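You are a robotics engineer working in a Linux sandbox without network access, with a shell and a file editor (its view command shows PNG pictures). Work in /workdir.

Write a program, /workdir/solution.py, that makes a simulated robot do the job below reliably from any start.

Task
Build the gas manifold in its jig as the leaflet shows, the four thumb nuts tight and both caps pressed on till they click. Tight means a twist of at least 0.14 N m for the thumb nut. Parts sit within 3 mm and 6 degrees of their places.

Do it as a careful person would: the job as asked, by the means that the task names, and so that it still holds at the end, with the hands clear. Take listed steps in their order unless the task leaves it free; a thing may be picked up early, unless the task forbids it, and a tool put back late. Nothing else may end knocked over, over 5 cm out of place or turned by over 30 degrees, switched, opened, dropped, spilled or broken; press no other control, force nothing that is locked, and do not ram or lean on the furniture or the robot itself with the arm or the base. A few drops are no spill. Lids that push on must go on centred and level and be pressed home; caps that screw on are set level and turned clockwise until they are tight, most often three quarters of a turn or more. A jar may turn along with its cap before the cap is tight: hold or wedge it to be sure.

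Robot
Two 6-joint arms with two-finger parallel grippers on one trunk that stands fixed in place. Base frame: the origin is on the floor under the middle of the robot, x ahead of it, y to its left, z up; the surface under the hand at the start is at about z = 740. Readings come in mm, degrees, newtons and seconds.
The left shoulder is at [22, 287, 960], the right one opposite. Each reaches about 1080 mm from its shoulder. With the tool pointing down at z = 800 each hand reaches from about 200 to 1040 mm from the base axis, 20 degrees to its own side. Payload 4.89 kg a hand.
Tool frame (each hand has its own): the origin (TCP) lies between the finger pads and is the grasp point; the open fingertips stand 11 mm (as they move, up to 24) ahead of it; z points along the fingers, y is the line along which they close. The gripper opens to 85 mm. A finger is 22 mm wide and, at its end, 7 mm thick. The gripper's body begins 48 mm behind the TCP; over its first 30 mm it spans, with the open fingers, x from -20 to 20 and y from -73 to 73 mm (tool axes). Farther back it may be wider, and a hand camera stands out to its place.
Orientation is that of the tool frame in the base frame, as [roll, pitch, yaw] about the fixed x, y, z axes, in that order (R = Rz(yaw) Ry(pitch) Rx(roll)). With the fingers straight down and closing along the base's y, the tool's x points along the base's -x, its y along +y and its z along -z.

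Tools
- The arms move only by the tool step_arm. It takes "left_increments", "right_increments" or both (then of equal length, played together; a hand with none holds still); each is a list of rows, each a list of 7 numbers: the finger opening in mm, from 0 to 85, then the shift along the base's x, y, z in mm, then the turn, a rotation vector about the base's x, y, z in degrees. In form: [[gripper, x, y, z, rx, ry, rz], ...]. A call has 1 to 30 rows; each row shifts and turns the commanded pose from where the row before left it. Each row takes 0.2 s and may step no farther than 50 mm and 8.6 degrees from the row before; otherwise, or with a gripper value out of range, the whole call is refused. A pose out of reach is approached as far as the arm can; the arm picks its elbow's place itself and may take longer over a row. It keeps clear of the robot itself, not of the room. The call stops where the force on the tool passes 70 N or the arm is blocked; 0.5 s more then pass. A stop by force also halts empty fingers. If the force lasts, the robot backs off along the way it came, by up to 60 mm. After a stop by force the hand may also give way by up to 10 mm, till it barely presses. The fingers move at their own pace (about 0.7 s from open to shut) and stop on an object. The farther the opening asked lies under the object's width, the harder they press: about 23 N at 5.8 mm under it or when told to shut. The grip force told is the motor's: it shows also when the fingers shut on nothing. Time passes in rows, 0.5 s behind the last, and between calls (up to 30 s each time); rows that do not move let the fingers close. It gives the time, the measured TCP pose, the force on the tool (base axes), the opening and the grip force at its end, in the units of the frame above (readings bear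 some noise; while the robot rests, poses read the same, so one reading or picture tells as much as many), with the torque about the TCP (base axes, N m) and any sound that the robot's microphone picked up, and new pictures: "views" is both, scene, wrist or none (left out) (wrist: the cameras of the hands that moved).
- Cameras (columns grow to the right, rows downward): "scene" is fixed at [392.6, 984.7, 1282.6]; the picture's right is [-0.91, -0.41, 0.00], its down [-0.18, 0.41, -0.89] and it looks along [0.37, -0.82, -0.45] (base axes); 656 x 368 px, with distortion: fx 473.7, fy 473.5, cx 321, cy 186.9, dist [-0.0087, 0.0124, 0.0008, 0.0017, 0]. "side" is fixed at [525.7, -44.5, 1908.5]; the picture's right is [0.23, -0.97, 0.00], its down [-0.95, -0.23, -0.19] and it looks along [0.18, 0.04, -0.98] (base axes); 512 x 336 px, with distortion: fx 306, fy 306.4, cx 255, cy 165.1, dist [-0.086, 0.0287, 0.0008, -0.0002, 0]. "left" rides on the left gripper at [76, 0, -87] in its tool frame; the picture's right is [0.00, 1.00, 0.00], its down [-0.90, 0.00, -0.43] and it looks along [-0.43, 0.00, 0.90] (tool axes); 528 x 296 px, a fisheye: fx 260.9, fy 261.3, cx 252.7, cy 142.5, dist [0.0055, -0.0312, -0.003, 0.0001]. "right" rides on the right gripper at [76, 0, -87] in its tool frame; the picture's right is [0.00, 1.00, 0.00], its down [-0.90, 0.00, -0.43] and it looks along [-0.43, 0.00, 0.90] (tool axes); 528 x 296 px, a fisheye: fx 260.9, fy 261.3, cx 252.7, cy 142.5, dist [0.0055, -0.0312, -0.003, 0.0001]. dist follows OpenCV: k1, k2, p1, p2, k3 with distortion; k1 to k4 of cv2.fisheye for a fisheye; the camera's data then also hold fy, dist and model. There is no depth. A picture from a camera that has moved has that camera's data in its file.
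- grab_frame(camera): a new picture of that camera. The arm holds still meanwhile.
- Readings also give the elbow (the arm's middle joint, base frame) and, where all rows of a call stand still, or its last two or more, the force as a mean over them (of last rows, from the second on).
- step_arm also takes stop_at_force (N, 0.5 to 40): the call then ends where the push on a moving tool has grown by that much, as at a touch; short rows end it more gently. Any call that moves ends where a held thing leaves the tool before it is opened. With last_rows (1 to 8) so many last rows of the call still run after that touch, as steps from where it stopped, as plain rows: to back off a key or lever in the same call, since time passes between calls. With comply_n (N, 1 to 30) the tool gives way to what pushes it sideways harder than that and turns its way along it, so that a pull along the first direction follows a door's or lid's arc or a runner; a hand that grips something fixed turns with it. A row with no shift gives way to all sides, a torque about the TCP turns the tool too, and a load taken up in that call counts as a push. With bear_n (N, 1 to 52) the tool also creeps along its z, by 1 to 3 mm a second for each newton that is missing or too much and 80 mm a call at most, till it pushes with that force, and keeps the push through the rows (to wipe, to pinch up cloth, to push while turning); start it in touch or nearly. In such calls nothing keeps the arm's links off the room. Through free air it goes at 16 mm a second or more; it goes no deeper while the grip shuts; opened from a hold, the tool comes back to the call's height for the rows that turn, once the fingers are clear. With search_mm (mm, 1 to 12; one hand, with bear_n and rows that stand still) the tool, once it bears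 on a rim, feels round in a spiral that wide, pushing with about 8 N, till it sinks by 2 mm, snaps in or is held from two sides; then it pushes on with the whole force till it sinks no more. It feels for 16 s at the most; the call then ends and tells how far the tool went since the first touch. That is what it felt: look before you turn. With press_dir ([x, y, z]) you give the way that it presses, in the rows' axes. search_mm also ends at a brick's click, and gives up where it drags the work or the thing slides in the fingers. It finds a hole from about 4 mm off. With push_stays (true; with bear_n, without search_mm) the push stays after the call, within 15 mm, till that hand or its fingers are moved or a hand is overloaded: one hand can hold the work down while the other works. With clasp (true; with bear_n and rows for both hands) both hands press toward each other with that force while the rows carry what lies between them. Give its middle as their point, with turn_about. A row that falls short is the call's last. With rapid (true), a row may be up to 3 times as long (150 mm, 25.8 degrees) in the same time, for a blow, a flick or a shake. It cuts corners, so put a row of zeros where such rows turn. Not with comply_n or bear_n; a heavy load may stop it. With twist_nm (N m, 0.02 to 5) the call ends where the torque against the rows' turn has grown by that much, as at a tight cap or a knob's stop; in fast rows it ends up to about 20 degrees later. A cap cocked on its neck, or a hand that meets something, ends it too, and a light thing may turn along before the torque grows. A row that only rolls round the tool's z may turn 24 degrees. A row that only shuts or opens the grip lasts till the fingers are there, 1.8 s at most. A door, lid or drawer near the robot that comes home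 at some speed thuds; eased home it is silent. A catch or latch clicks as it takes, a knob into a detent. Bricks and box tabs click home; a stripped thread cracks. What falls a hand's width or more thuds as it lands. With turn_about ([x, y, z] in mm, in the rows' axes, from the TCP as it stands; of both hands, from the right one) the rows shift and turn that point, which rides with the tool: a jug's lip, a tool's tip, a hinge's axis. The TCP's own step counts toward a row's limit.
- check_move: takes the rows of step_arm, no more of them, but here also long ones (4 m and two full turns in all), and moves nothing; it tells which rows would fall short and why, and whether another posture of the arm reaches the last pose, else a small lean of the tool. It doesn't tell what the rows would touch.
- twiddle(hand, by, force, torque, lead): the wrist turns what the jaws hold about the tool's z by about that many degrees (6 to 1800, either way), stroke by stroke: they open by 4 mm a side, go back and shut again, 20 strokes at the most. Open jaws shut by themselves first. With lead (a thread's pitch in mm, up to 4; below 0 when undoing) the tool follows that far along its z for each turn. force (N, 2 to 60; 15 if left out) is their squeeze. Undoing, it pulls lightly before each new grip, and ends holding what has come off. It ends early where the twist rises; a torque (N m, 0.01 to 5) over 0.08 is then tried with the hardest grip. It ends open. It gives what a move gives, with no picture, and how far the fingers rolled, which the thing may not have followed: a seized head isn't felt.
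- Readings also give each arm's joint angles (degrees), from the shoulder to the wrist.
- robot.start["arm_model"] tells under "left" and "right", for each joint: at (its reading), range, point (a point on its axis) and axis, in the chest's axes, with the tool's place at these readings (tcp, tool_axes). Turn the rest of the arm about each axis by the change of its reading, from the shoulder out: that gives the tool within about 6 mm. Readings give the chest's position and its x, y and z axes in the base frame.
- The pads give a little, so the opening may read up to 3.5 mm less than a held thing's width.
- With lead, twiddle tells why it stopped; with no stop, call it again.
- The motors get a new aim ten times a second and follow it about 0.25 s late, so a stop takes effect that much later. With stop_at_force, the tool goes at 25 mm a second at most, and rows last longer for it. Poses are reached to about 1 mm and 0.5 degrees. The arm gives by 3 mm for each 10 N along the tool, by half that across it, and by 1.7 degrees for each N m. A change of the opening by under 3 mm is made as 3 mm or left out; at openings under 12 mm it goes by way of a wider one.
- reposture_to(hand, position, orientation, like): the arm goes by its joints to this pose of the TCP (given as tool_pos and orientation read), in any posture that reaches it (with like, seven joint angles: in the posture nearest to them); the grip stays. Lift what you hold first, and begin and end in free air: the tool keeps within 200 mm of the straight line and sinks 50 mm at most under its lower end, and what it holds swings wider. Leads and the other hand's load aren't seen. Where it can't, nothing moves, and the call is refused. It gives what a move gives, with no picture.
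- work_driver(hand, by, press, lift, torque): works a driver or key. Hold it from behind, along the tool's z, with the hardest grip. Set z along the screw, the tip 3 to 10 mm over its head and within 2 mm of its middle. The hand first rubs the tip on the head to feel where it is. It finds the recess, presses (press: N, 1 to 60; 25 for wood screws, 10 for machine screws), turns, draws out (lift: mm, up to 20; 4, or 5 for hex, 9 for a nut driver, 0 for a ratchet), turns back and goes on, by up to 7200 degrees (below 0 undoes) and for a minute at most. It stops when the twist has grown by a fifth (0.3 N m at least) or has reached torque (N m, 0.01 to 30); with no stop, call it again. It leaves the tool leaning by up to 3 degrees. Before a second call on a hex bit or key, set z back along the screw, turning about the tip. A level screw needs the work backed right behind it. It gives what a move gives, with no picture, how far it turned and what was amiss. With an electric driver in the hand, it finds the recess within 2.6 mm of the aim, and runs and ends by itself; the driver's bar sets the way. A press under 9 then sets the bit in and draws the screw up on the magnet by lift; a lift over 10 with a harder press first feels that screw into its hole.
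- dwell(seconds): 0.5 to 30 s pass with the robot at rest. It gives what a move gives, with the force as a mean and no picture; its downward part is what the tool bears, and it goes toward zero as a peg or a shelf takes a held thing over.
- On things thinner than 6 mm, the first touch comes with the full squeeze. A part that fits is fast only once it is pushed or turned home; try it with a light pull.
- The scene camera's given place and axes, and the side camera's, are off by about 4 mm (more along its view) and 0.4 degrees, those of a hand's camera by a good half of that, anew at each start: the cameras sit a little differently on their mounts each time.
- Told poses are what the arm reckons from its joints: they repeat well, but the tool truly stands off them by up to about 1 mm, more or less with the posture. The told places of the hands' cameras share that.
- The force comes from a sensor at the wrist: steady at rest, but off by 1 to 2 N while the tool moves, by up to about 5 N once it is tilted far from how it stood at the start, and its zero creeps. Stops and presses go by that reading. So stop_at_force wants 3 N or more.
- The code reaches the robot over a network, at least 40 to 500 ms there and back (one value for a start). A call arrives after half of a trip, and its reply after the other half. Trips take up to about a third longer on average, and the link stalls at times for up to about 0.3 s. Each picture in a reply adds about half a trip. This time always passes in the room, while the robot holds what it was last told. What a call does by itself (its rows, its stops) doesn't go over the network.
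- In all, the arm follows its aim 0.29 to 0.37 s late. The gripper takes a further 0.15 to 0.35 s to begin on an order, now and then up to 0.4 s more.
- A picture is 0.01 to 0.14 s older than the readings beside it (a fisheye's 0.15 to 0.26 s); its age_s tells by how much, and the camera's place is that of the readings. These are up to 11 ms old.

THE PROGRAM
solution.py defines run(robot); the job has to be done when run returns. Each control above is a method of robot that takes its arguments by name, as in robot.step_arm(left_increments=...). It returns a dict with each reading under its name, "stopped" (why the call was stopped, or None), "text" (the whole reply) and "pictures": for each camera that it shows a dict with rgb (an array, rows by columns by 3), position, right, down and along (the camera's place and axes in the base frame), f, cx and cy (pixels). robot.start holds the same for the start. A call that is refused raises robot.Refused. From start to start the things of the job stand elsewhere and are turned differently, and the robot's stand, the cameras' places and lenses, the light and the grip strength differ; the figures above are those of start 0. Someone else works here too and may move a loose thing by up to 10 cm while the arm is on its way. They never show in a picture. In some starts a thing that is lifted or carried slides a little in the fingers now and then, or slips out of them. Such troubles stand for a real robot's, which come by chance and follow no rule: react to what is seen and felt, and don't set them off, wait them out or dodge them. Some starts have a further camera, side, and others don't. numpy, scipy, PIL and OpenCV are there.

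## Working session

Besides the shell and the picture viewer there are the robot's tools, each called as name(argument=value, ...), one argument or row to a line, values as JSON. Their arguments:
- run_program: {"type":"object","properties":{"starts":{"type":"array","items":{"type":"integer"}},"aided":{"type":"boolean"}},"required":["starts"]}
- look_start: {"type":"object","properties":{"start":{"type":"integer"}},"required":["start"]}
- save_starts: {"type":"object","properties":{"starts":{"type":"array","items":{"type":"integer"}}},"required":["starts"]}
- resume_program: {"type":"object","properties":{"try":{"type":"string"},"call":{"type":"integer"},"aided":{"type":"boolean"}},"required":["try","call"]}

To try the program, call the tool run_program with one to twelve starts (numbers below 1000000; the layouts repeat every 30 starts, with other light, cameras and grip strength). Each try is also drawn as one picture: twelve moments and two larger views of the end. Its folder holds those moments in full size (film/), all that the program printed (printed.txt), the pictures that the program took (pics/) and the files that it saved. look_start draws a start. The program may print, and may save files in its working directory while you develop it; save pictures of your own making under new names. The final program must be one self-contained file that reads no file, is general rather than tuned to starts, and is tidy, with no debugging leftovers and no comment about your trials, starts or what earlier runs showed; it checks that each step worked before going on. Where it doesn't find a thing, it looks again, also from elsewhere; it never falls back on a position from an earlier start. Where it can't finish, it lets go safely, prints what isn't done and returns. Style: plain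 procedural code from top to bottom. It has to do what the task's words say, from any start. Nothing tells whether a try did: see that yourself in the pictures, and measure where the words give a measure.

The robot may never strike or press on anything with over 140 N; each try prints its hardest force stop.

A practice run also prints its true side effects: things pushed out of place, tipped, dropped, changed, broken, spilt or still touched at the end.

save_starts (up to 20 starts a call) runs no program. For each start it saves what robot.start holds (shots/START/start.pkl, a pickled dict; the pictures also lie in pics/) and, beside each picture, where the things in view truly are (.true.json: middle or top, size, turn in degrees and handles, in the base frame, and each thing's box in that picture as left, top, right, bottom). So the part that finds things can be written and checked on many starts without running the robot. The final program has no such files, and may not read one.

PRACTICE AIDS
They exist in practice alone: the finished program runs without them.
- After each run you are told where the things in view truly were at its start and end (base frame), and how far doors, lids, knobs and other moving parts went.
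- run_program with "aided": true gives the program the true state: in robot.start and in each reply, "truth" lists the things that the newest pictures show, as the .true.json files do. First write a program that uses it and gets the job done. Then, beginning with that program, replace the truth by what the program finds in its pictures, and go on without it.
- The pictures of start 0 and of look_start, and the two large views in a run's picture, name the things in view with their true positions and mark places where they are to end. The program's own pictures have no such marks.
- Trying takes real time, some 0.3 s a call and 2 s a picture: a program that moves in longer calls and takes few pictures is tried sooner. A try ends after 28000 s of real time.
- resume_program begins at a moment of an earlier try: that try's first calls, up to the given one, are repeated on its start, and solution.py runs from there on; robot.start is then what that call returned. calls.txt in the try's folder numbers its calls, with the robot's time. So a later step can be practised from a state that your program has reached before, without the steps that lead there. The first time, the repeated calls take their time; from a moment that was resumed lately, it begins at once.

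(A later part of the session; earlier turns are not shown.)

```bash
cd /workdir && cat src/c_vision.py
```

```text
# ---------------------------------------------------------------- pictures

def project(view, points):
    q = (np.asarray(points, float) - view["pose"][:3, 3]) @ view["pose"][:3, :3]
    radius = np.hypot(q[..., 0], q[..., 1]) + 1e-9
    theta = np.arctan2(radius, q[..., 2])
    bent = theta * np.polyval(view["bend"], np.minimum(theta, 1.4) ** 2)
    return q[..., :2] * (bent / radius)[..., None] * view["focal"] + view["centre"]


def at_height(view, pixels, z):
    """The points at height z that these pixels show."""
    m = (np.asarray(pixels, float) - view["centre"]) / view["focal"]
    theta = bent = np.hypot(m[..., 0], m[..., 1]) + 1e-9
    for _ in range(5):
        theta = bent / np.polyval(view["bend"], np.minimum(theta, 1.4) ** 2)
    rays = np.concatenate([m * (np.sin(theta) / bent)[..., None], np.cos(theta)[..., None]], -1)
    rays = rays @ view["pose"][:3, :3].T
    eye = view["pose"][:3, 3]
    return eye + rays * ((z - eye[2]) / np.minimum(rays[..., 2], -0.05))[..., None]


def pixel_size(view, point):
    return distance(point, view["pose"][:3, 3]) / view["focal"][0]


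def sample(image, pixels):
    pixels = pixels.astype(np.float32).reshape(len(pixels), -1, 2)
    return cv2.remap(image.astype(np.float32, copy=False), pixels[..., 0], pixels[..., 1], cv2.INTER_LINEAR)


def grown(mask, pixels):
    return cv2.dilate(mask.astype(np.uint8), np.ones((2 * pixels + 1,) * 2, np.uint8)) > 0


def draw(body, pixels, size):
    """The silhouette of a body whose skin lies at these pixels."""
    mask = np.zeros(size, np.uint8)
    for piece in np.split(np.round(pixels * 8).astype(np.int32), body["skin_cuts"]):
        cv2.fillConvexPoly(mask, cv2.convexHull(piece), 1, cv2.LINE_8, 3)
    return mask > 0


def silhouette(view, body, where):
    return draw(body, project(view, apply(where, body["skin"])), view["usable"].shape)


def aim_view(view):
    """Sets the camera's pose from the told one and the arm's calibration."""
    view["pose"] = shifted(view["told"] @ view["arm"]["mount"], view["arm"]["offset"])


def make_view(arm, picture):
    """A picture with its lightness, warmth and redness measured against the table top."""
    left, _, right = np.linalg.svd(np.array([picture[axis] for axis in ("right", "down", "along")]).T)
    size = picture["rgb"].shape[:2]
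    view = {"arm": arm, "told": pose(picture["position"], left @ right), "tool": arm["tool"],
            "bend": np.r_[picture["dist"][::-1], 1], "focal": np.array([picture["f"], picture["fy"]]),
            "centre": np.array([picture["cx"], picture["cy"]]), "usable": np.zeros(size, bool)}
    aim_view(view)
    pixels = np.stack(np.meshgrid(np.arange(size[1]), np.arange(size[0])), -1)
    hand = silhouette(view, gripper(round(arm["opening"]))["in_view"], arm["tool"])
    view["usable"][2:-2, 2:-2] = True
    view["usable"] &= (np.linalg.norm(pixels - view["centre"], axis=2) < 0.99 * picture["f"]) & ~grown(hand, 3)
    view["free"] = view["usable"]
    r, g, b = cv2.split(np.log(cv2.GaussianBlur(picture["rgb"].astype(np.float32), (0, 0), 0.6) + 12))
    colours = np.dstack([(r + g + b) / 3, (r + g) / 2 - b, r - g])
    ground = at_height(view, pixels[::2, ::2], TABLE)
    near = view["usable"][::2, ::2] & (np.abs(ground[..., 0] - 830) < 230) & (np.abs(ground[..., 1]) < 620)
    seen = colours[::2, ::2][near & (colours[::2, ::2, 0] > 4.3)]
    if arm["table"] is None:
        arm["table"] = np.percentile(seen, (50, 30, 50), axis=0).diagonal()
    for _ in range(4):
        alike = seen[np.abs(seen[:, 1] - arm["table"][1]) < 0.04]
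        if len(alike) > 1500:
            arm["table"] = np.median(alike, 0)
    view["colours"] = (colours - arm["table"]).astype(np.float32)
    view["blue"] = view["colours"][..., 1] < -0.3
    return view


def mark_parts(view):
    """Adds maps of where the picture shows parts, by their paint. Needs the fixtures and the room."""
    light, warm, red = cv2.split(view["colours"])
    plates = np.any([silhouette(view, body, where) for body, where in fixtures()], 0)
    over = warm - 0.13 * cv2.blur(grown(plates, 3).astype(np.float32), (3, 3))
    dark = ramp(-light, 0.7, 1.1) * (warm > -0.12)
    view["red"] = ramp(red, 0.25, 0.5) * (warm < 1.6 * red)
    view["green"] = ramp(-red, 0.25, 0.5) * ramp(warm, -0.25, -0.1)
    view["yellow"] = ramp(warm, 0.7, 1.1)
    view["brass"] = view["black"] = np.maximum(ramp(over, 0.05, 0.13), dark)
    view["seeds"] = {"brass": (over > 0.15) & (np.abs(red) < 0.25), "black": dark > 0.5}
    pixels = np.stack(np.meshgrid(np.arange(0, light.shape[1], 4), np.arange(0, light.shape[0], 4)), -1) + 1.5
    inside = heights_at(world["top"], at_height(view, pixels, TABLE)) > 0
    for z in TABLE + np.array([10, 40, 80]):
        inside &= heights_at(world["room"], at_height(view, pixels, z)) < z
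    view["usable"] &= cv2.resize(inside.astype(np.uint8), light.shape[::-1], interpolation=cv2.INTER_NEAREST) > 0
    view["free"] = view["usable"]


def mask_things(views, things, paint=None):
    """Leaves out of the views what these things cover, as far as it could be taken for this paint."""
    metal = ("brass", "black")
    for view in views:
        covered = np.zeros_like(view["usable"])
        for thing in things:
            its = PARTS[thing["kind"]]
            if paint in metal or paint in (None, its["paint"]):
                covered |= silhouette(view, its["body"], thing["pose"])
        view["free"] = view["usable"] & ~grown(covered, 2)


def find_edges(view, body, where, reach, paint):
    """Looks across the body's edges in the picture: of a part only the outline, of a fixture all."""
    eye = view["pose"][:3, 3]
    points, outward = visible_edges(body, apply(inverse(where), eye), paint is not None)
    points, outward = apply(where, points), outward @ where[:3, :3].T
    pixels = project(view, points)
    keep = sample(view["free"], pixels)[:, 0] > 0.99 if len(points) else np.zeros(0, bool)
    if paint:
        back = inverse(world["jig"])
        keep[keep] = ~hidden(JIG_BLOCKS, apply(back, points[keep]), apply(back, eye))
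    if keep.sum() < 4:
        return None
    points, outward, pixels = points[keep], outward[keep], pixels[keep]
    jacobian = np.stack([project(view, points + 0.1 * axis) - pixels for axis in np.eye(3)], 2) * 10
    along = unit(np.einsum("nij,nj->ni", jacobian, np.cross(outward, unit(eye - points))))
    across = np.c_[-along[:, 1], along[:, 0]]
    across *= np.sign(np.einsum("ni,nij,nj->n", across, jacobian, outward))[:, None]
    reach = max(1.5, reach / pixel_size(view, points.mean(0)))
    steps = np.arange(-np.ceil(reach) - 1, np.ceil(reach) + 1.1, 0.5)
    lines = pixels[:, None] + steps[:, None] * across[:, None]
    profile = sum(sample(view["colours"], lines + k * along[:, None]) for k in (-1, 0, 1)) / 3
    slope = np.linalg.norm((profile[:, 2:] - profile[:, :-2]) * (1, 2.5, 1.5), axis=2)
    middle, steps, lines = slope[:, 1:-1], steps[2:-2], lines[:, 2:-2]
    score = np.minimum(middle, 0.2 + 0.1 * middle) * ((middle >= slope[:, 2:]) & (middle > slope[:, :-2]))
    trust = ramp(middle, 0.03, 0.12)
    if paint:
        inner, outer = lines - 1.2 * across[:, None], lines + 3 * across[:, None]
        trust *= ramp(sample(view[paint], inner) - sample(view[paint], outer), 0.2, 0.7)
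        trust *= sample(view["free"], outer)
    score *= trust * np.exp(-0.8 * (steps / reach) ** 2)
    row, best = np.arange(len(points)), score.argmax(1)
    a, b, c = (slope[row, best + k] for k in range(3))
    offsets = steps[best] + np.clip(0.25 * (a - c) / np.minimum(a - 2 * b + c, -1e-6), -0.3, 0.3)
    return points, np.einsum("ni,nij->nj", across, jacobian), offsets, trust[row, best] * (score[row, best] > 0), reach


def fit(body, where, views, spread, reaches, paint=None, axes=np.eye(3), calibrate=False):
    """Moves the body's pose till its edges lie on the pictures'. spread: how far it may be off, per axis.

    The arm's own error lets each view slide a little against the last one.
    With calibrate, the camera's place on the hand is fitted too.
    """
    arm, wrists = views[-1]["arm"], [apply(view["tool"], -WRIST * UP) for view in views]
    slack = [min(0.03 + 0.003 * distance(wrist, wrists[-1]), 0.7) if view["arm"] is arm else 1.2
             for view, wrist in zip(views, wrists)]
    spread = np.r_[spread, np.repeat((3, 0.4) if calibrate else (0, 0), 3), np.repeat(slack, 3)] + 1e-4
    total = np.zeros(len(spread))
    for reach in reaches:
        centre, rows = apply(where, body["middle"]), []
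        for i, view in enumerate(views):
            found = find_edges(view, body, where, reach, paint)
            if found:
                points, gain, offsets, trust, pixels = found
                eye, camera = view["pose"][:3, 3], view["pose"][:3, :3]
                slide = np.zeros((len(points), 3 * len(views)))
                slide[:, 3 * i:3 * i + 3] = gain
                rows.append(np.c_[gain @ axes, np.radians(np.cross(points - centre, gain) @ axes), -gain @ camera,
                                  np.radians(np.cross(gain, points - eye) @ camera), slide,
                                  offsets, trust, np.full(len(points), pixels)])
        if not rows:
            break
        rows = np.vstack(rows)
        matrix, (offsets, trust, pixels) = rows[:, :-3], rows[:, -3:].T
        step = np.zeros(len(spread))
        for scale in (1, 0.6, 0.4, 0.3, 0.3):
            weighted = matrix.T * trust / (1 + ((offsets - matrix @ step) / (scale * pixels)) ** 2)
            step = np.linalg.solve(weighted @ matrix + np.diag(spread ** -2), weighted @ offsets - total / spread ** 2)
        total[:12] += step[:12]
        where = shifted(turned_about(where, axes @ step[3:6], centre), axes @ step[:3])
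        if calibrate:
            arm["mount"] = arm["mount"] @ pose(step[6:9], turn(step[9:12]))
            for view in views:
                aim_view(view)
    return where


def overlap(kind, where, views):
    """How well a part in this pose and the pictures cover each other, from 0 to 1, and how much of it shows."""
    body, paint = PARTS[kind]["body"], PARTS[kind]["paint"]
    skin, both, either, shown = apply(where, body["skin"]), 0.0, 0.02, 0.0
    for view in views:
        pixels = project(view, skin)
        margin = int(10 / pixel_size(view, skin[0])) + 1
        corner = np.floor(pixels.min(0)).astype(int) - margin
        size = np.minimum(np.ceil(pixels.max(0)).astype(int) + margin - corner, 900)
        low, high = np.maximum(corner, 0), np.minimum(corner + size, view["free"].shape[::-1])
        if (high <= low).any():
            continue
        inside = draw(body, pixels - corner, size[::-1])
        area = inside.sum() + 1
        inside = inside[low[1] - corner[1]:high[1] - corner[1], low[0] - corner[0]:high[0] - corner[0]]
        window = np.s_[low[1]:high[1], low[0]:high[0]]
        known, marks = view["free"][window] & ~view["blue"][window], view[paint][window]
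        both += marks[inside & known].sum() / area
        either += ((inside & known).sum() + marks[grown(inside, margin) & ~inside & known].sum()) / area
        shown += (inside & known).sum() / area
    return both / either, shown


# ---------------------------------------------------------------- the table seen from above

MAP_CORNER, MAP_SIZE = np.array([400, -850]), (950, 1700)


def heights_at(heights, points):
    cells = np.clip(np.round(points[..., :2] - MAP_CORNER), 0, np.subtract(MAP_SIZE, 1)).astype(int)
    return heights[cells[..., 0], cells[..., 1]]


def add_heights(heights, body, where):
    """Raises a map of 1 mm cells to the body's top, widened by a little."""
    for planes, skin in zip(body["planes"], np.split(apply(where, body["skin"]), body["skin_cuts"])):
        low = np.clip(np.floor(skin.min(0)[:2] - MAP_CORNER) - 1, 0, MAP_SIZE).astype(int)
        high = np.clip(np.ceil(skin.max(0)[:2] - MAP_CORNER) + 2, 0, MAP_SIZE).astype(int)
        window = np.s_[low[0]:high[0], low[1]:high[1]]
        normals = planes[:, :3] @ where[:3, :3].T
        offsets = planes[:, 3] + normals @ where[:3, 3] + 0.7 * np.hypot(normals[:, 0], normals[:, 1])
        rise = np.where(np.abs(normals[:, 2]) < 1e-4, 1e-4, normals[:, 2])
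        z = (offsets - (np.moveaxis(np.mgrid[window], 0, -1) + MAP_CORNER) @ normals[:, :2].T) / rise
        top, bottom = z[..., rise > 0].min(2), z[..., rise < 0].max(2)
        heights[window] = np.maximum(heights[window], np.where(top >= bottom, np.minimum(top, skin[:, 2].max()), 0))


def fixtures():
    return [(JIG, world["jig"]), (TRAY, world["tray"])]


def obstacles(without=None):
    """Height maps of all that is in the way: a close one for the fingers, a wide one for the rest."""
    close = world["fixed"].copy()
    for thing in world["things"]:
        if thing is not without:
            add_heights(close, PARTS[thing["kind"]]["body"], thing["pose"])
    return close, cv2.dilate(close, np.ones((15, 15), np.uint8))


def plan_view(views, marked, z):
    """For each cell of a 3 mm grid at height z, the share of the views that show it as marked."""
    cells = np.moveaxis(np.mgrid[:MAP_SIZE[0]:3, :MAP_SIZE[1]:3], 0, -1) + MAP_CORNER
    points = np.dstack([cells, np.full(cells.shape[:2], z)])
    hits = looks = 0
    for view in views:
        pixels = project(view, points)
        steep = angle(points - view["pose"][:3, 3], -UP) < 62
        hits = hits + steep * sample(marked(view) & view["usable"], pixels)
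        looks = looks + steep * sample(view["usable"], pixels)
    return (hits / np.maximum(looks, 1)).astype(np.float32)


def match_plan(plan, body):
    """Where the body's footprint lies in a plan view, and how well it matches."""
    centre, best = np.array([*(MAP_CORNER + 300), 0]), (-1, None)
    for yaw in range(-40, 41, 4):
        heights = np.zeros(MAP_SIZE, np.float32)
        add_heights(heights, body, yawed(yaw, centre))
        footprint = grown(heights[:600:3, :600:3] > 0, 0)
        rows, columns = np.nonzero(grown(footprint, 5))
        template = footprint[rows.min():rows.max() + 1, columns.min():columns.max() + 1].astype(np.float32)
        scores = cv2.matchTemplate(plan, template - template.mean(), cv2.TM_CCORR) / template.var() / template.size
        row, column = np.unravel_index(scores.argmax(), scores.shape)
        if scores.max() > best[0]:
            best = scores.max(), yawed(yaw, centre + (3 * (row - rows.min()), 3 * (column - columns.min()), TABLE))
    return best


def map_room(views):
    """Finds the table top, and what stands behind the work: where no view reaches the top, it leans away."""
    def bare(view):
        return (np.abs(view["colours"][..., 1]) < 0.05) & (np.abs(view["colours"][..., 0]) < 0.5)
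    seen = cv2.resize(plan_view(views, bare, TABLE), None, fx=3, fy=3)[:MAP_SIZE[0], :MAP_SIZE[1]] > 0.15
    fixed = np.full(MAP_SIZE, TABLE, np.float32)
    for body, where in fixtures():
        add_heights(fixed, body, where)
    unseen = grown(~grown(seen | (fixed > TABLE), 28), 28)
    labels, _ = ndimage.label(~unseen)
    world["top"] = ~grown(labels != heights_at(labels, world["jig"][:3, 3]), 8)
    unseen[:int(world["jig"][0, 3] - MAP_CORNER[0])] = False
    wall = np.minimum(np.cumsum(grown(unseen, 4), 0) * 1.8, 320) * grown(unseen, 4)
    world["room"] = (TABLE + wall).astype(np.float32)
    world["fixed"] = np.maximum(fixed, world["room"])


# ---------------------------------------------------------------- finding parts

def lowest(kind, rotation):
    return (PARTS[kind]["body"]["skin"] @ rotation[2]).min()


def nearest_rest(kind, where):
    """The way of lying that this pose is closest to, and by what rotation vector it gets there."""
    its = PARTS[kind]
    options = [(way, where[:3, :3] @ own[:3, :3] @ way["down"]) for way in its["rests"] for own in its["turns"]]
    way, down = min(options, key=lambda option: option[1][2])
    return way, swing(down, -UP)


def tidied(kind, where):
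    """The same pose, with a round part turned about its axis till its y is level, and a seal face up."""
    if PARTS[kind]["symmetry"] > 90:
        return where
    if kind == "seal" and where[2, 2] < 0:
        where = where @ pose(4 * UP, turn(180 * X))
    z = where[:3, 2]
    y = unit(np.cross(UP, z)) if abs(z[2]) < 0.9999 else unit(np.cross(z, X))
    return pose(where[:3, 3], np.c_[np.cross(y, z), y, z])


def supports(kind, point):
    """Heights of the surfaces that a part near this point may lie on."""
    levels = {0.0}
    on_tray, on_jig = (np.abs(apply(inverse(world[name]), point)[:2]) for name in ("tray", "jig"))
    if (on_tray < (75, 110)).all():
        levels |= {TRAY_TOP, 22.0} if kind == "seal" else {TRAY_TOP}
    if (on_jig < (95, 250)).all():
        levels |= {PLATE_TOP, 19.0, VALVE_TOP}
    return TABLE + np.array(sorted(levels))


def refine(kind, where, views, reaches=(4, 2.5, 1.5)):
    """Fits a part's pose: lying on a level surface, or leaning if the pictures clearly say so."""
    body, paint = PARTS[kind]["body"], PARTS[kind]["paint"]
    where = tidied(kind, where)
    free = tidied(kind, fit(body, where, views, (6, 6, 3, 8, 8, 20), reaches + (1, 1), paint))
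    lying = turned_about(free, nearest_rest(kind, free)[1], apply(free, body["middle"]))
    bottom = lying[2, 3] + lowest(kind, lying[:3, :3])
    level = min(supports(kind, lying[:3, 3]), key=lambda z: abs(z - bottom))
    lying = fit(body, shifted(lying, (level - bottom) * UP), views, (4, 4, 0.6, 0, 0, 10), (2.5, 1.5, 1), paint)
    scores = [overlap(kind, option, views)[0] for option in (lying, free)]
    return (scores[0], tidied(kind, lying)) if scores[0] > scores[1] - 0.025 else (scores[1], free)


def best_views(views, point, count=4):
    """The nearest views that show this point, the newest last."""
    showing = [i for i, view in enumerate(views) if sample(view["usable"], project(view, [point]))[0, 0] > 0.5]
    return [views[i] for i in sorted(sorted(showing, key=lambda i: pixel_size(views[i], point))[:count])]


def identify(kinds, view, pixel, views):
    """The part and pose that best explain the blob round this pixel."""
    rough = at_height(view, pixel, TABLE + 12)
    views = best_views(views, rough) or [view]
    best = 0, None, None
    for tumbled in (False, True):
        guesses = []
        for kind in kinds:
            its = PARTS[kind]
            downs = [way["down"] for way in its["rests"]]
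            if tumbled:
                downs = [d for d in unit(np.mgrid[-1:2, -1:2, -1:2].reshape(3, -1).T) if d.any()
                         and (its["symmetry"] > 90 or d[1] == 0 <= d[0])]
            for down in downs:
                upright = its["symmetry"] < 90 and abs(down[2]) > 0.99
                options = []
                for yaw in range(0, 1 if upright else 360, 4 if kind == "pipe" else 20):
                    rotation = turn(yaw * UP) @ turn(swing(down, -UP))
                    middle = rotation @ its["body"]["middle"]
                    for z in supports(kind, rough) - lowest(kind, rotation):
                        where = pose(at_height(view, pixel, z + middle[2]) - middle, rotation)
                        options.append((overlap(kind, where, views[-3:])[0], kind, where))
                guesses += sorted(options, key=lambda guess: -guess[0])[:2]
        for _, kind, where in sorted(guesses, key=lambda guess: -guess[0])[:5]:
            score, where = refine(kind, where, views, (25, 15, 8, 4, 2) if kind == "pipe" else (6, 4, 2.5, 1.5))
            if score > best[0]:
                best = score, kind, where
        if best[0] > 0.65 or best[0] < 0.3:
            break
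    return {"score": best[0], "kind": best[1], "pose": best[2], "views": views, "seat": None}


def blobs(view, paint):
    """Middles of the patches of this paint that no known thing explains, each with how far off it is."""
    marks = (view[paint] > 0.5) & view["free"]
    seeds = view["seeds"].get(paint, marks) & marks
    count, labels, stats, middles = cv2.connectedComponentsWithStats(marks.astype(np.uint8))
    strong = np.bincount(labels[seeds], minlength=count)
    cut = np.bincount(labels[grown(~view["free"], 1)], minlength=count) > 0
    for i in np.flatnonzero(strong > 5):
        scale = pixel_size(view, at_height(view, middles[i], TABLE + 12))
        if strong[i] * scale ** 2 > {"black": 2500, "brass": 70}.get(paint, 40) and scale < 2.1:
            yield scale * (1 + cut[i]), middles[i]


def find_things(views):
    """Adds the parts that these views show and that are not known yet."""
    for paint in ("black", "red", "green", "yellow", "brass"):
        kinds = [kind for kind, its in PARTS.items() if its["paint"] == paint]
        mask_things(views, world["things"], paint)
        tried = []
        patches = [(*patch, view) for view in views for patch in blobs(view, paint)]
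        for _, pixel, view in sorted(patches, key=lambda patch: patch[0]):
            point = at_height(view, pixel, TABLE + 12)
            if sum(distance(point, other) < 15 for other in tried) > 1 or \
                    not any(distance(pixel, middle) < 3 for _, middle in blobs(view, paint)):
                continue
            tried.append(point)
            thing = identify(kinds, view, pixel, views)
            if thing["score"] > 0.55:
                world["things"].append(thing)
                mask_things(views, world["things"], paint)


def find_fixture(name, body, footprint, views, marked, z):
    score, where = match_plan(plan_view(views, marked, TABLE + z), footprint)
    world[name] = fit(body, where, views, (8, 8, 2, 0, 0, 4), (8, 6, 4, 3))
    return score > 0.4


def find_jig(views):
    return find_fixture("jig", JIG, JIG_BLOCKS, views, lambda view: view["blue"], 19)


def find_tray(views):
    def plate(view):
        light, warm, _ = cv2.split(view["colours"])
        return (warm > 0.05) & (light > 0) & ~silhouette(view, JIG, world["jig"])
    return find_fixture("tray", TRAY, TRAY, views, plate, TRAY_TOP)


def calibrate(views):
    """Fits each camera's place on its hand, and shifts each arm's readings so that both agree on the jig."""
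    start = world["jig"]
    for arm in world["arms"]:
        own = [view for view in views if view["arm"] is arm]
        seen = fit(JIG, start, own, (4, 4, 3, 0.1, 0.1, 1), (5, 4, 3, 2, 1.2, 0.8, 0.8), calibrate=True)
        if arm is world["arms"][0]:
            world["jig"] = pose((*seen[:2, 3], TABLE), turn(turn_vector(seen[:3, :3]) * UP))
        arm["offset"] = world["jig"][:3, 3] - seen[:3, 3]
        for view in own:
            aim_view(view)
```

```bash
cd /workdir && cat tmp/base.py tmp/vt.py tmp/show.py tmp/lay.py; ls runs; ls tmp
```

```text
import numpy as np, cv2, pickle, json, time
from scipy.spatial.transform import Rotation as Rot
S={}
DOWN=np.diag([-1.,1.,-1.]); UP=np.array([0,0,1.])
def rz(d): return Rot.from_euler('z',d,degrees=True).as_matrix()
def ry(d): return Rot.from_euler('y',d,degrees=True).as_matrix()
def rx(d): return Rot.from_euler('x',d,degrees=True).as_matrix()
def ori(yaw,pitch=0): return rz(yaw)@ry(-pitch)@DOWN
def tip(g): return np.interp(g,[0,10,20,30,40,60,85],[23.7,24,24.1,23.3,22.1,18.7,10.5])
def begin(robot):
    S['robot']=robot; S['last']=dict(robot.start); S['grip']={h:min(85,robot.start[h+'_opening']) for h in('left','right')}; S['n']=0
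    S['cmd']={h:pose(h) for h in ('left','right')}
def pose(h):
    r=S['last']; return np.array(r[h+'_tool_pos'],float),Rot.from_euler('xyz',r[h+'_orientation'],degrees=True).as_matrix()
def step(h,rows,**k):
    rows=np.array(rows,float)
    r=S['robot'].step_arm(**{h+'_increments':rows.tolist()},**k); S['last'].update(r); S['grip'][h]=rows[-1][0]
    p,R=S['cmd'][h]
    if r['stopped'] or 'bear_n' in k or 'comply_n' in k:
        d=rows[0,1:4]
        if 'stop_at_force' in k and 'bear_n' not in k and np.linalg.norm(d)>0: p=p+d*((pose(h)[0]-p)@d)/(d@d)
        else: p,R=pose(h)
    else:
        for w in rows: p=p+w[1:4]; R=Rot.from_rotvec(w[4:],degrees=True).as_matrix()@R
    S['cmd'][h]=p,R
    return r
def swing(R):
    z=R[:,2]; ax=np.cross(-UP,z); s=np.linalg.norm(ax); v=ax/(s+1e-12)*np.degrees(np.arctan2(s,-z[2]))
    Q=Rot.from_rotvec(-v,degrees=True).as_matrix()@R; return v,np.degrees(np.arctan2(-Q[0,1],Q[1,1]))
def ik(h,p,R):
    m=1 if h=='left' else -1
    M=np.diag([1,m,1]); R=M@R@M; z=R[:,2]; W=M@p-242*z-[60,420,960]
    head=np.arctan2(W[1],W[0])+np.arcsin(134/np.hypot(*W[:2])); u=np.array([np.cos(head),np.sin(head),0]); n=np.cross(UP,u)
    a=np.cross(z,n); a/=np.linalg.norm(a); P=W-100*a; r,t=P@u,P[2]; L=np.hypot(r,t)
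    q3=np.arccos(np.clip((L*L-425**2-392.2**2)/(2*425*392.2),-1,1)); q2=np.arctan2(r,t)-np.arctan2(392.2*np.sin(q3),425+392.2*np.cos(q3))
    return np.degrees([-head,q2,q3,q2+q3-np.arctan2(-a[2],a@u),np.arccos(-z@n),np.arctan2(np.cross(-a,R[:,0])@-z,-a@R[:,0])]),817.2-L
def goto(h,p=None,R=None,g=None,ds=45,da=7,**k):
    p0,R0=S['cmd'][h]; p=p0 if p is None else np.array(p,float); R=R0 if R is None else R; g=S['grip'][h] if g is None else g
    v0,y0=swing(R0); v1,y1=swing(R)
    m=1 if h=='left' else -1
    dq=m*(ik(h,p,R)[0][5]-ik(h,p0,R0)[0][5]); y1+=360*np.round((dq-(y1-y0))/360)
    if abs(ik(h,p,R)[0][5])>173 or ik(h,p,R)[1]<2: print('LIMIT',ik(h,p,R))
    n=int(max(1,np.ceil(np.linalg.norm(p-p0)/ds),np.ceil((np.linalg.norm(v1-v0)+abs(y1-y0))/da)))
    rows=[];Rp=R0
    for i in range(1,n+1):
        Q=Rot.from_rotvec(v0+(v1-v0)*i/n,degrees=True).as_matrix()@ori(y0+(y1-y0)*i/n)
        rows.append([g,*((p-p0)/n),*Rot.from_matrix(Q@Rp.T).as_rotvec(degrees=True)]); Rp=Q
    for i in range(0,n,30):
        r=step(h,rows[i:i+30],**k)
        if r['stopped']: break
    return r
def by(h,d,**k): return goto(h,S['cmd'][h][0]+np.array(d,float),**k)
def grip(h,g): return step(h,[[g,0,0,0,0,0,0]])
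def say(h,tag=''):
    r=S['last']; print(tag,'t',r['clock'],h[0],r[h+'_tool_pos'],'err',np.round(pose(h)[0]-S['cmd'][h][0],1),r[h+'_orientation'],'F',r[h+'_contact_force'],'T',r[h+'_torque'],'o',r[h+'_opening'],r[h+'_grasp_force'],(r.get('stopped') or '')[:40],[l for l in r['text'].split('\n') if not l.startswith(('left','right','chest','clock','stopped in'))])
def snap(c,name=None):
    r=S['robot'].grab_frame(camera=c); p=r['pictures'][c]
    S['n']+=1
    pickle.dump({'pic':p,'truth':r.get('truth'),'last':{k:v for k,v in S['last'].items() if k!='pictures'}},open(f"{name or 'snap%03d'%S['n']}.pkl",'wb'))
    return r
def tell(r,name):
    for t in r.get('truth') or []:
        if name in t['name']: print('   ',t['name'],t['centre'],t['yaw'],t['tilt'])
def dirv(a): return np.array([np.cos(np.radians(a)),np.sin(np.radians(a)),0])
JO={'left':np.array([804.1,111.9,740]),'right':np.array([805.9,112.4,740])}
def jig(h,x,y,z): return JO[h]+[x,y,z]
import sys,time,pickle,glob
exec(open('/workdir/src/a_geom.py').read()+open('/workdir/src/b_models.py').read()+"WRIST=242.\n"+open('/workdir/src/c_vision.py').read())
from show import sheet
np.set_printoptions(precision=2,suppress=True,linewidth=170)
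NAME={'manifold pipe':'pipe','stud valve':'valve','spigot seal':'seal','pipe saddle':'saddle','thumb nut':'nut','test point cap':'test point cap','inlet dust cap':'inlet cap'}
def bbc(kind,where):
    s=PARTS[kind]['body']['skin']; return apply(where,(s.min(0)+s.max(0))/2)
def paint(v,things,s=2):
    im=cv2.resize(v['rgb'][:,:,::-1].copy(),None,fx=s,fy=s,interpolation=cv2.INTER_CUBIC)
    m=cv2.resize((~v['usable']).astype(np.uint8),None,fx=s,fy=s)>0; im[m]=im[m]*.6+(60,0,60)
    for b,w,o in [(b,w,False) for b,w in fixtures()]+[(PARTS[t['kind']]['body'],t['pose'],True) for t in things]:
        p,_=visible_edges(b,apply(inverse(w),v['pose'][:3,3]),o)
        for u in project(v,apply(w,p)):
            u=np.round((u+.5)*s-.5).astype(int)
            if 0<=u[0]<im.shape[1] and 0<=u[1]<im.shape[0]: im[u[1],u[0]]=(0,0,255) if o else (0,255,0)
    return im[::-1,::-1]
def load(i,run='013'):
    world.clear(); world['things']=[]; world['arms']=[dict(name=n,mount=np.eye(4),offset=np.zeros(3),table=None) for n in('left','right')]
    S=[];C=[];T={}
    for k,L in(('s',S),('c',C)):
      for arm in world['arms']:
        n=arm['name']
        for j in (range(6) if k=='s' else (4,3,0,1,2)):
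            d=pickle.load(open(f'/workdir/runs/{run}_start{i}/{n}_{k}{j}.pkl','rb')); l=d['last']
            arm['tool']=pose(l[n+'_tool_pos'],Rotation.from_euler('xyz',l[n+'_orientation'],degrees=True).as_matrix()); arm['opening']=l[n+'_opening']
            v=make_view(arm,d['pic']); v['rgb']=d['pic']['rgb']; v['tab']=arm['table']; L.append(v)
            for t in d['truth']:
                if t['name'] in NAME: T[t['name'],tuple(t['centre'])]=t
    return S,C,list(T.values())
if __name__=='__main__':
  for i in map(int,sys.argv[1:]):
    t0=time.time(); S,C,T=load(i); t1=time.time()
    ok=find_jig(S); calibrate(S+C); ok2=find_tray(S+C); map_room(S+C); t2=time.time()
    print(i,ok,ok2,'jig',world['jig'][:3,3],turn_vector(world['jig'][:3,:3])[2].round(2),'tray',world['tray'][:3,3],[(a['mount'][:3,3],turn_vector(a['mount'][:3,:3]),a['offset']) for a in world['arms']])
    for v in S+C: mark_parts(v)
    find_things(S+C); t3=time.time()
    out=[]
    for t in world['things']:
        c=bbc(t['kind'],t['pose']); m=min(T,key=lambda u:distance(u['centre'],c)); e=c-m['centre']; tilt=angle(t['pose'][:3,2],UP)
        good=NAME[m['name']]==t['kind'] and np.linalg.norm(e)<3.5 and abs(tilt-m['tilt'])<5; m['hit']=distance(m['centre'],c)<15 or m.get('hit')
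        out.append(f"{t['kind'][:4]}{t['score']:.2f}"+('' if good else f"<{c.round()} tilt {tilt:.0f} true {m['name']} {e.round(1)} {m['tilt']}>"))
    print('  ',len(out),' '.join(out)); print('   missed',[(m['name'],m['centre']) for m in T if not m.get('hit')],'t %.1f %.1f %.1f'%(t1-t0,t2-t1,t3-t2),flush=True)
  sheet([paint(v,world['things']) for v in (S[1],S[4],S[7],S[10])]+[cv2.resize(cv2.applyColorMap(np.clip((obstacles()[0]-TABLE)*2+20*world['top'],0,255).astype(np.uint8),cv2.COLORMAP_TURBO)[::-1,::-1],(1056,592)),paint(C[2],world['things'])],'a.png',2,.8)
import sys,pickle,cv2,numpy as np
def load(f):
    if f.endswith('.pkl'): return pickle.load(open(f,'rb'))['pic']['rgb'][:,:,::-1]
    return cv2.imread(f)
def sheet(files,out='/workdir/tmp/a.png',cols=2,s=1.4,flip=False,crop=None):
    ims=[]
    for f in files:
        im=load(f) if isinstance(f,str) else f
        if crop: im=im[crop[1]:crop[3],crop[0]:crop[2]]
        if flip: im=im[::-1,::-1]
        ims.append(cv2.resize(np.ascontiguousarray(im),None,fx=s,fy=s,interpolation=cv2.INTER_CUBIC))
    H=max(i.shape[0] for i in ims);W=max(i.shape[1] for i in ims)
    ims=[cv2.copyMakeBorder(i,0,H-i.shape[0],0,W-i.shape[1],cv2.BORDER_CONSTANT) for i in ims]
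    while len(ims)%cols: ims.append(ims[0]*0)
    cv2.imwrite(out,np.vstack([np.hstack(ims[i:i+cols]) for i in range(0,len(ims),cols)]))
import json,glob
def truth(i):
    out={}
    for f in glob.glob(f'/workdir/shots/{i}/pics/*.true.json'):
        for t in json.load(open(f))['things']:
            out[(t['name'],tuple(t['centre']))]=t
    return [out[k] for k in sorted(out)]
if __name__=='__main__':
  for i in range(31):
    T=truth(i)
    print(i,' '.join(f"{t['name'].split()[-1][:3] if 'cap' not in t['name'] else t['name'][:3]}({t['centre'][0]:.0f},{t['centre'][1]:.0f},{t['centre'][2]:.0f}|{t['yaw']:.0f}{'/'+str(t['tilt']) if t['tilt'] not in (0,77) else ''})" for t in T))
  print({(t['name'],tuple(t['size'])) for i in range(40) for t in truth(i)})
003_start1
004_start0
005_start0
006_start0
007_start0
008_start0
009_start0
010_start0
011_start0
012_start0
013_start0
013_start1
013_start10
013_start11
013_start13
013_start18
013_start20
013_start24
013_start26
013_start28
013_start6
013_start9
a.png
b.png
base.py
c.png
cal1.py
cal2.py
cam.py
corr0.npy
feat.py
fitdev.py
fitjig.py
fitparts.py
grip.py
lay.py
m.py
meas.py
show.py
side.png
vt.py
```

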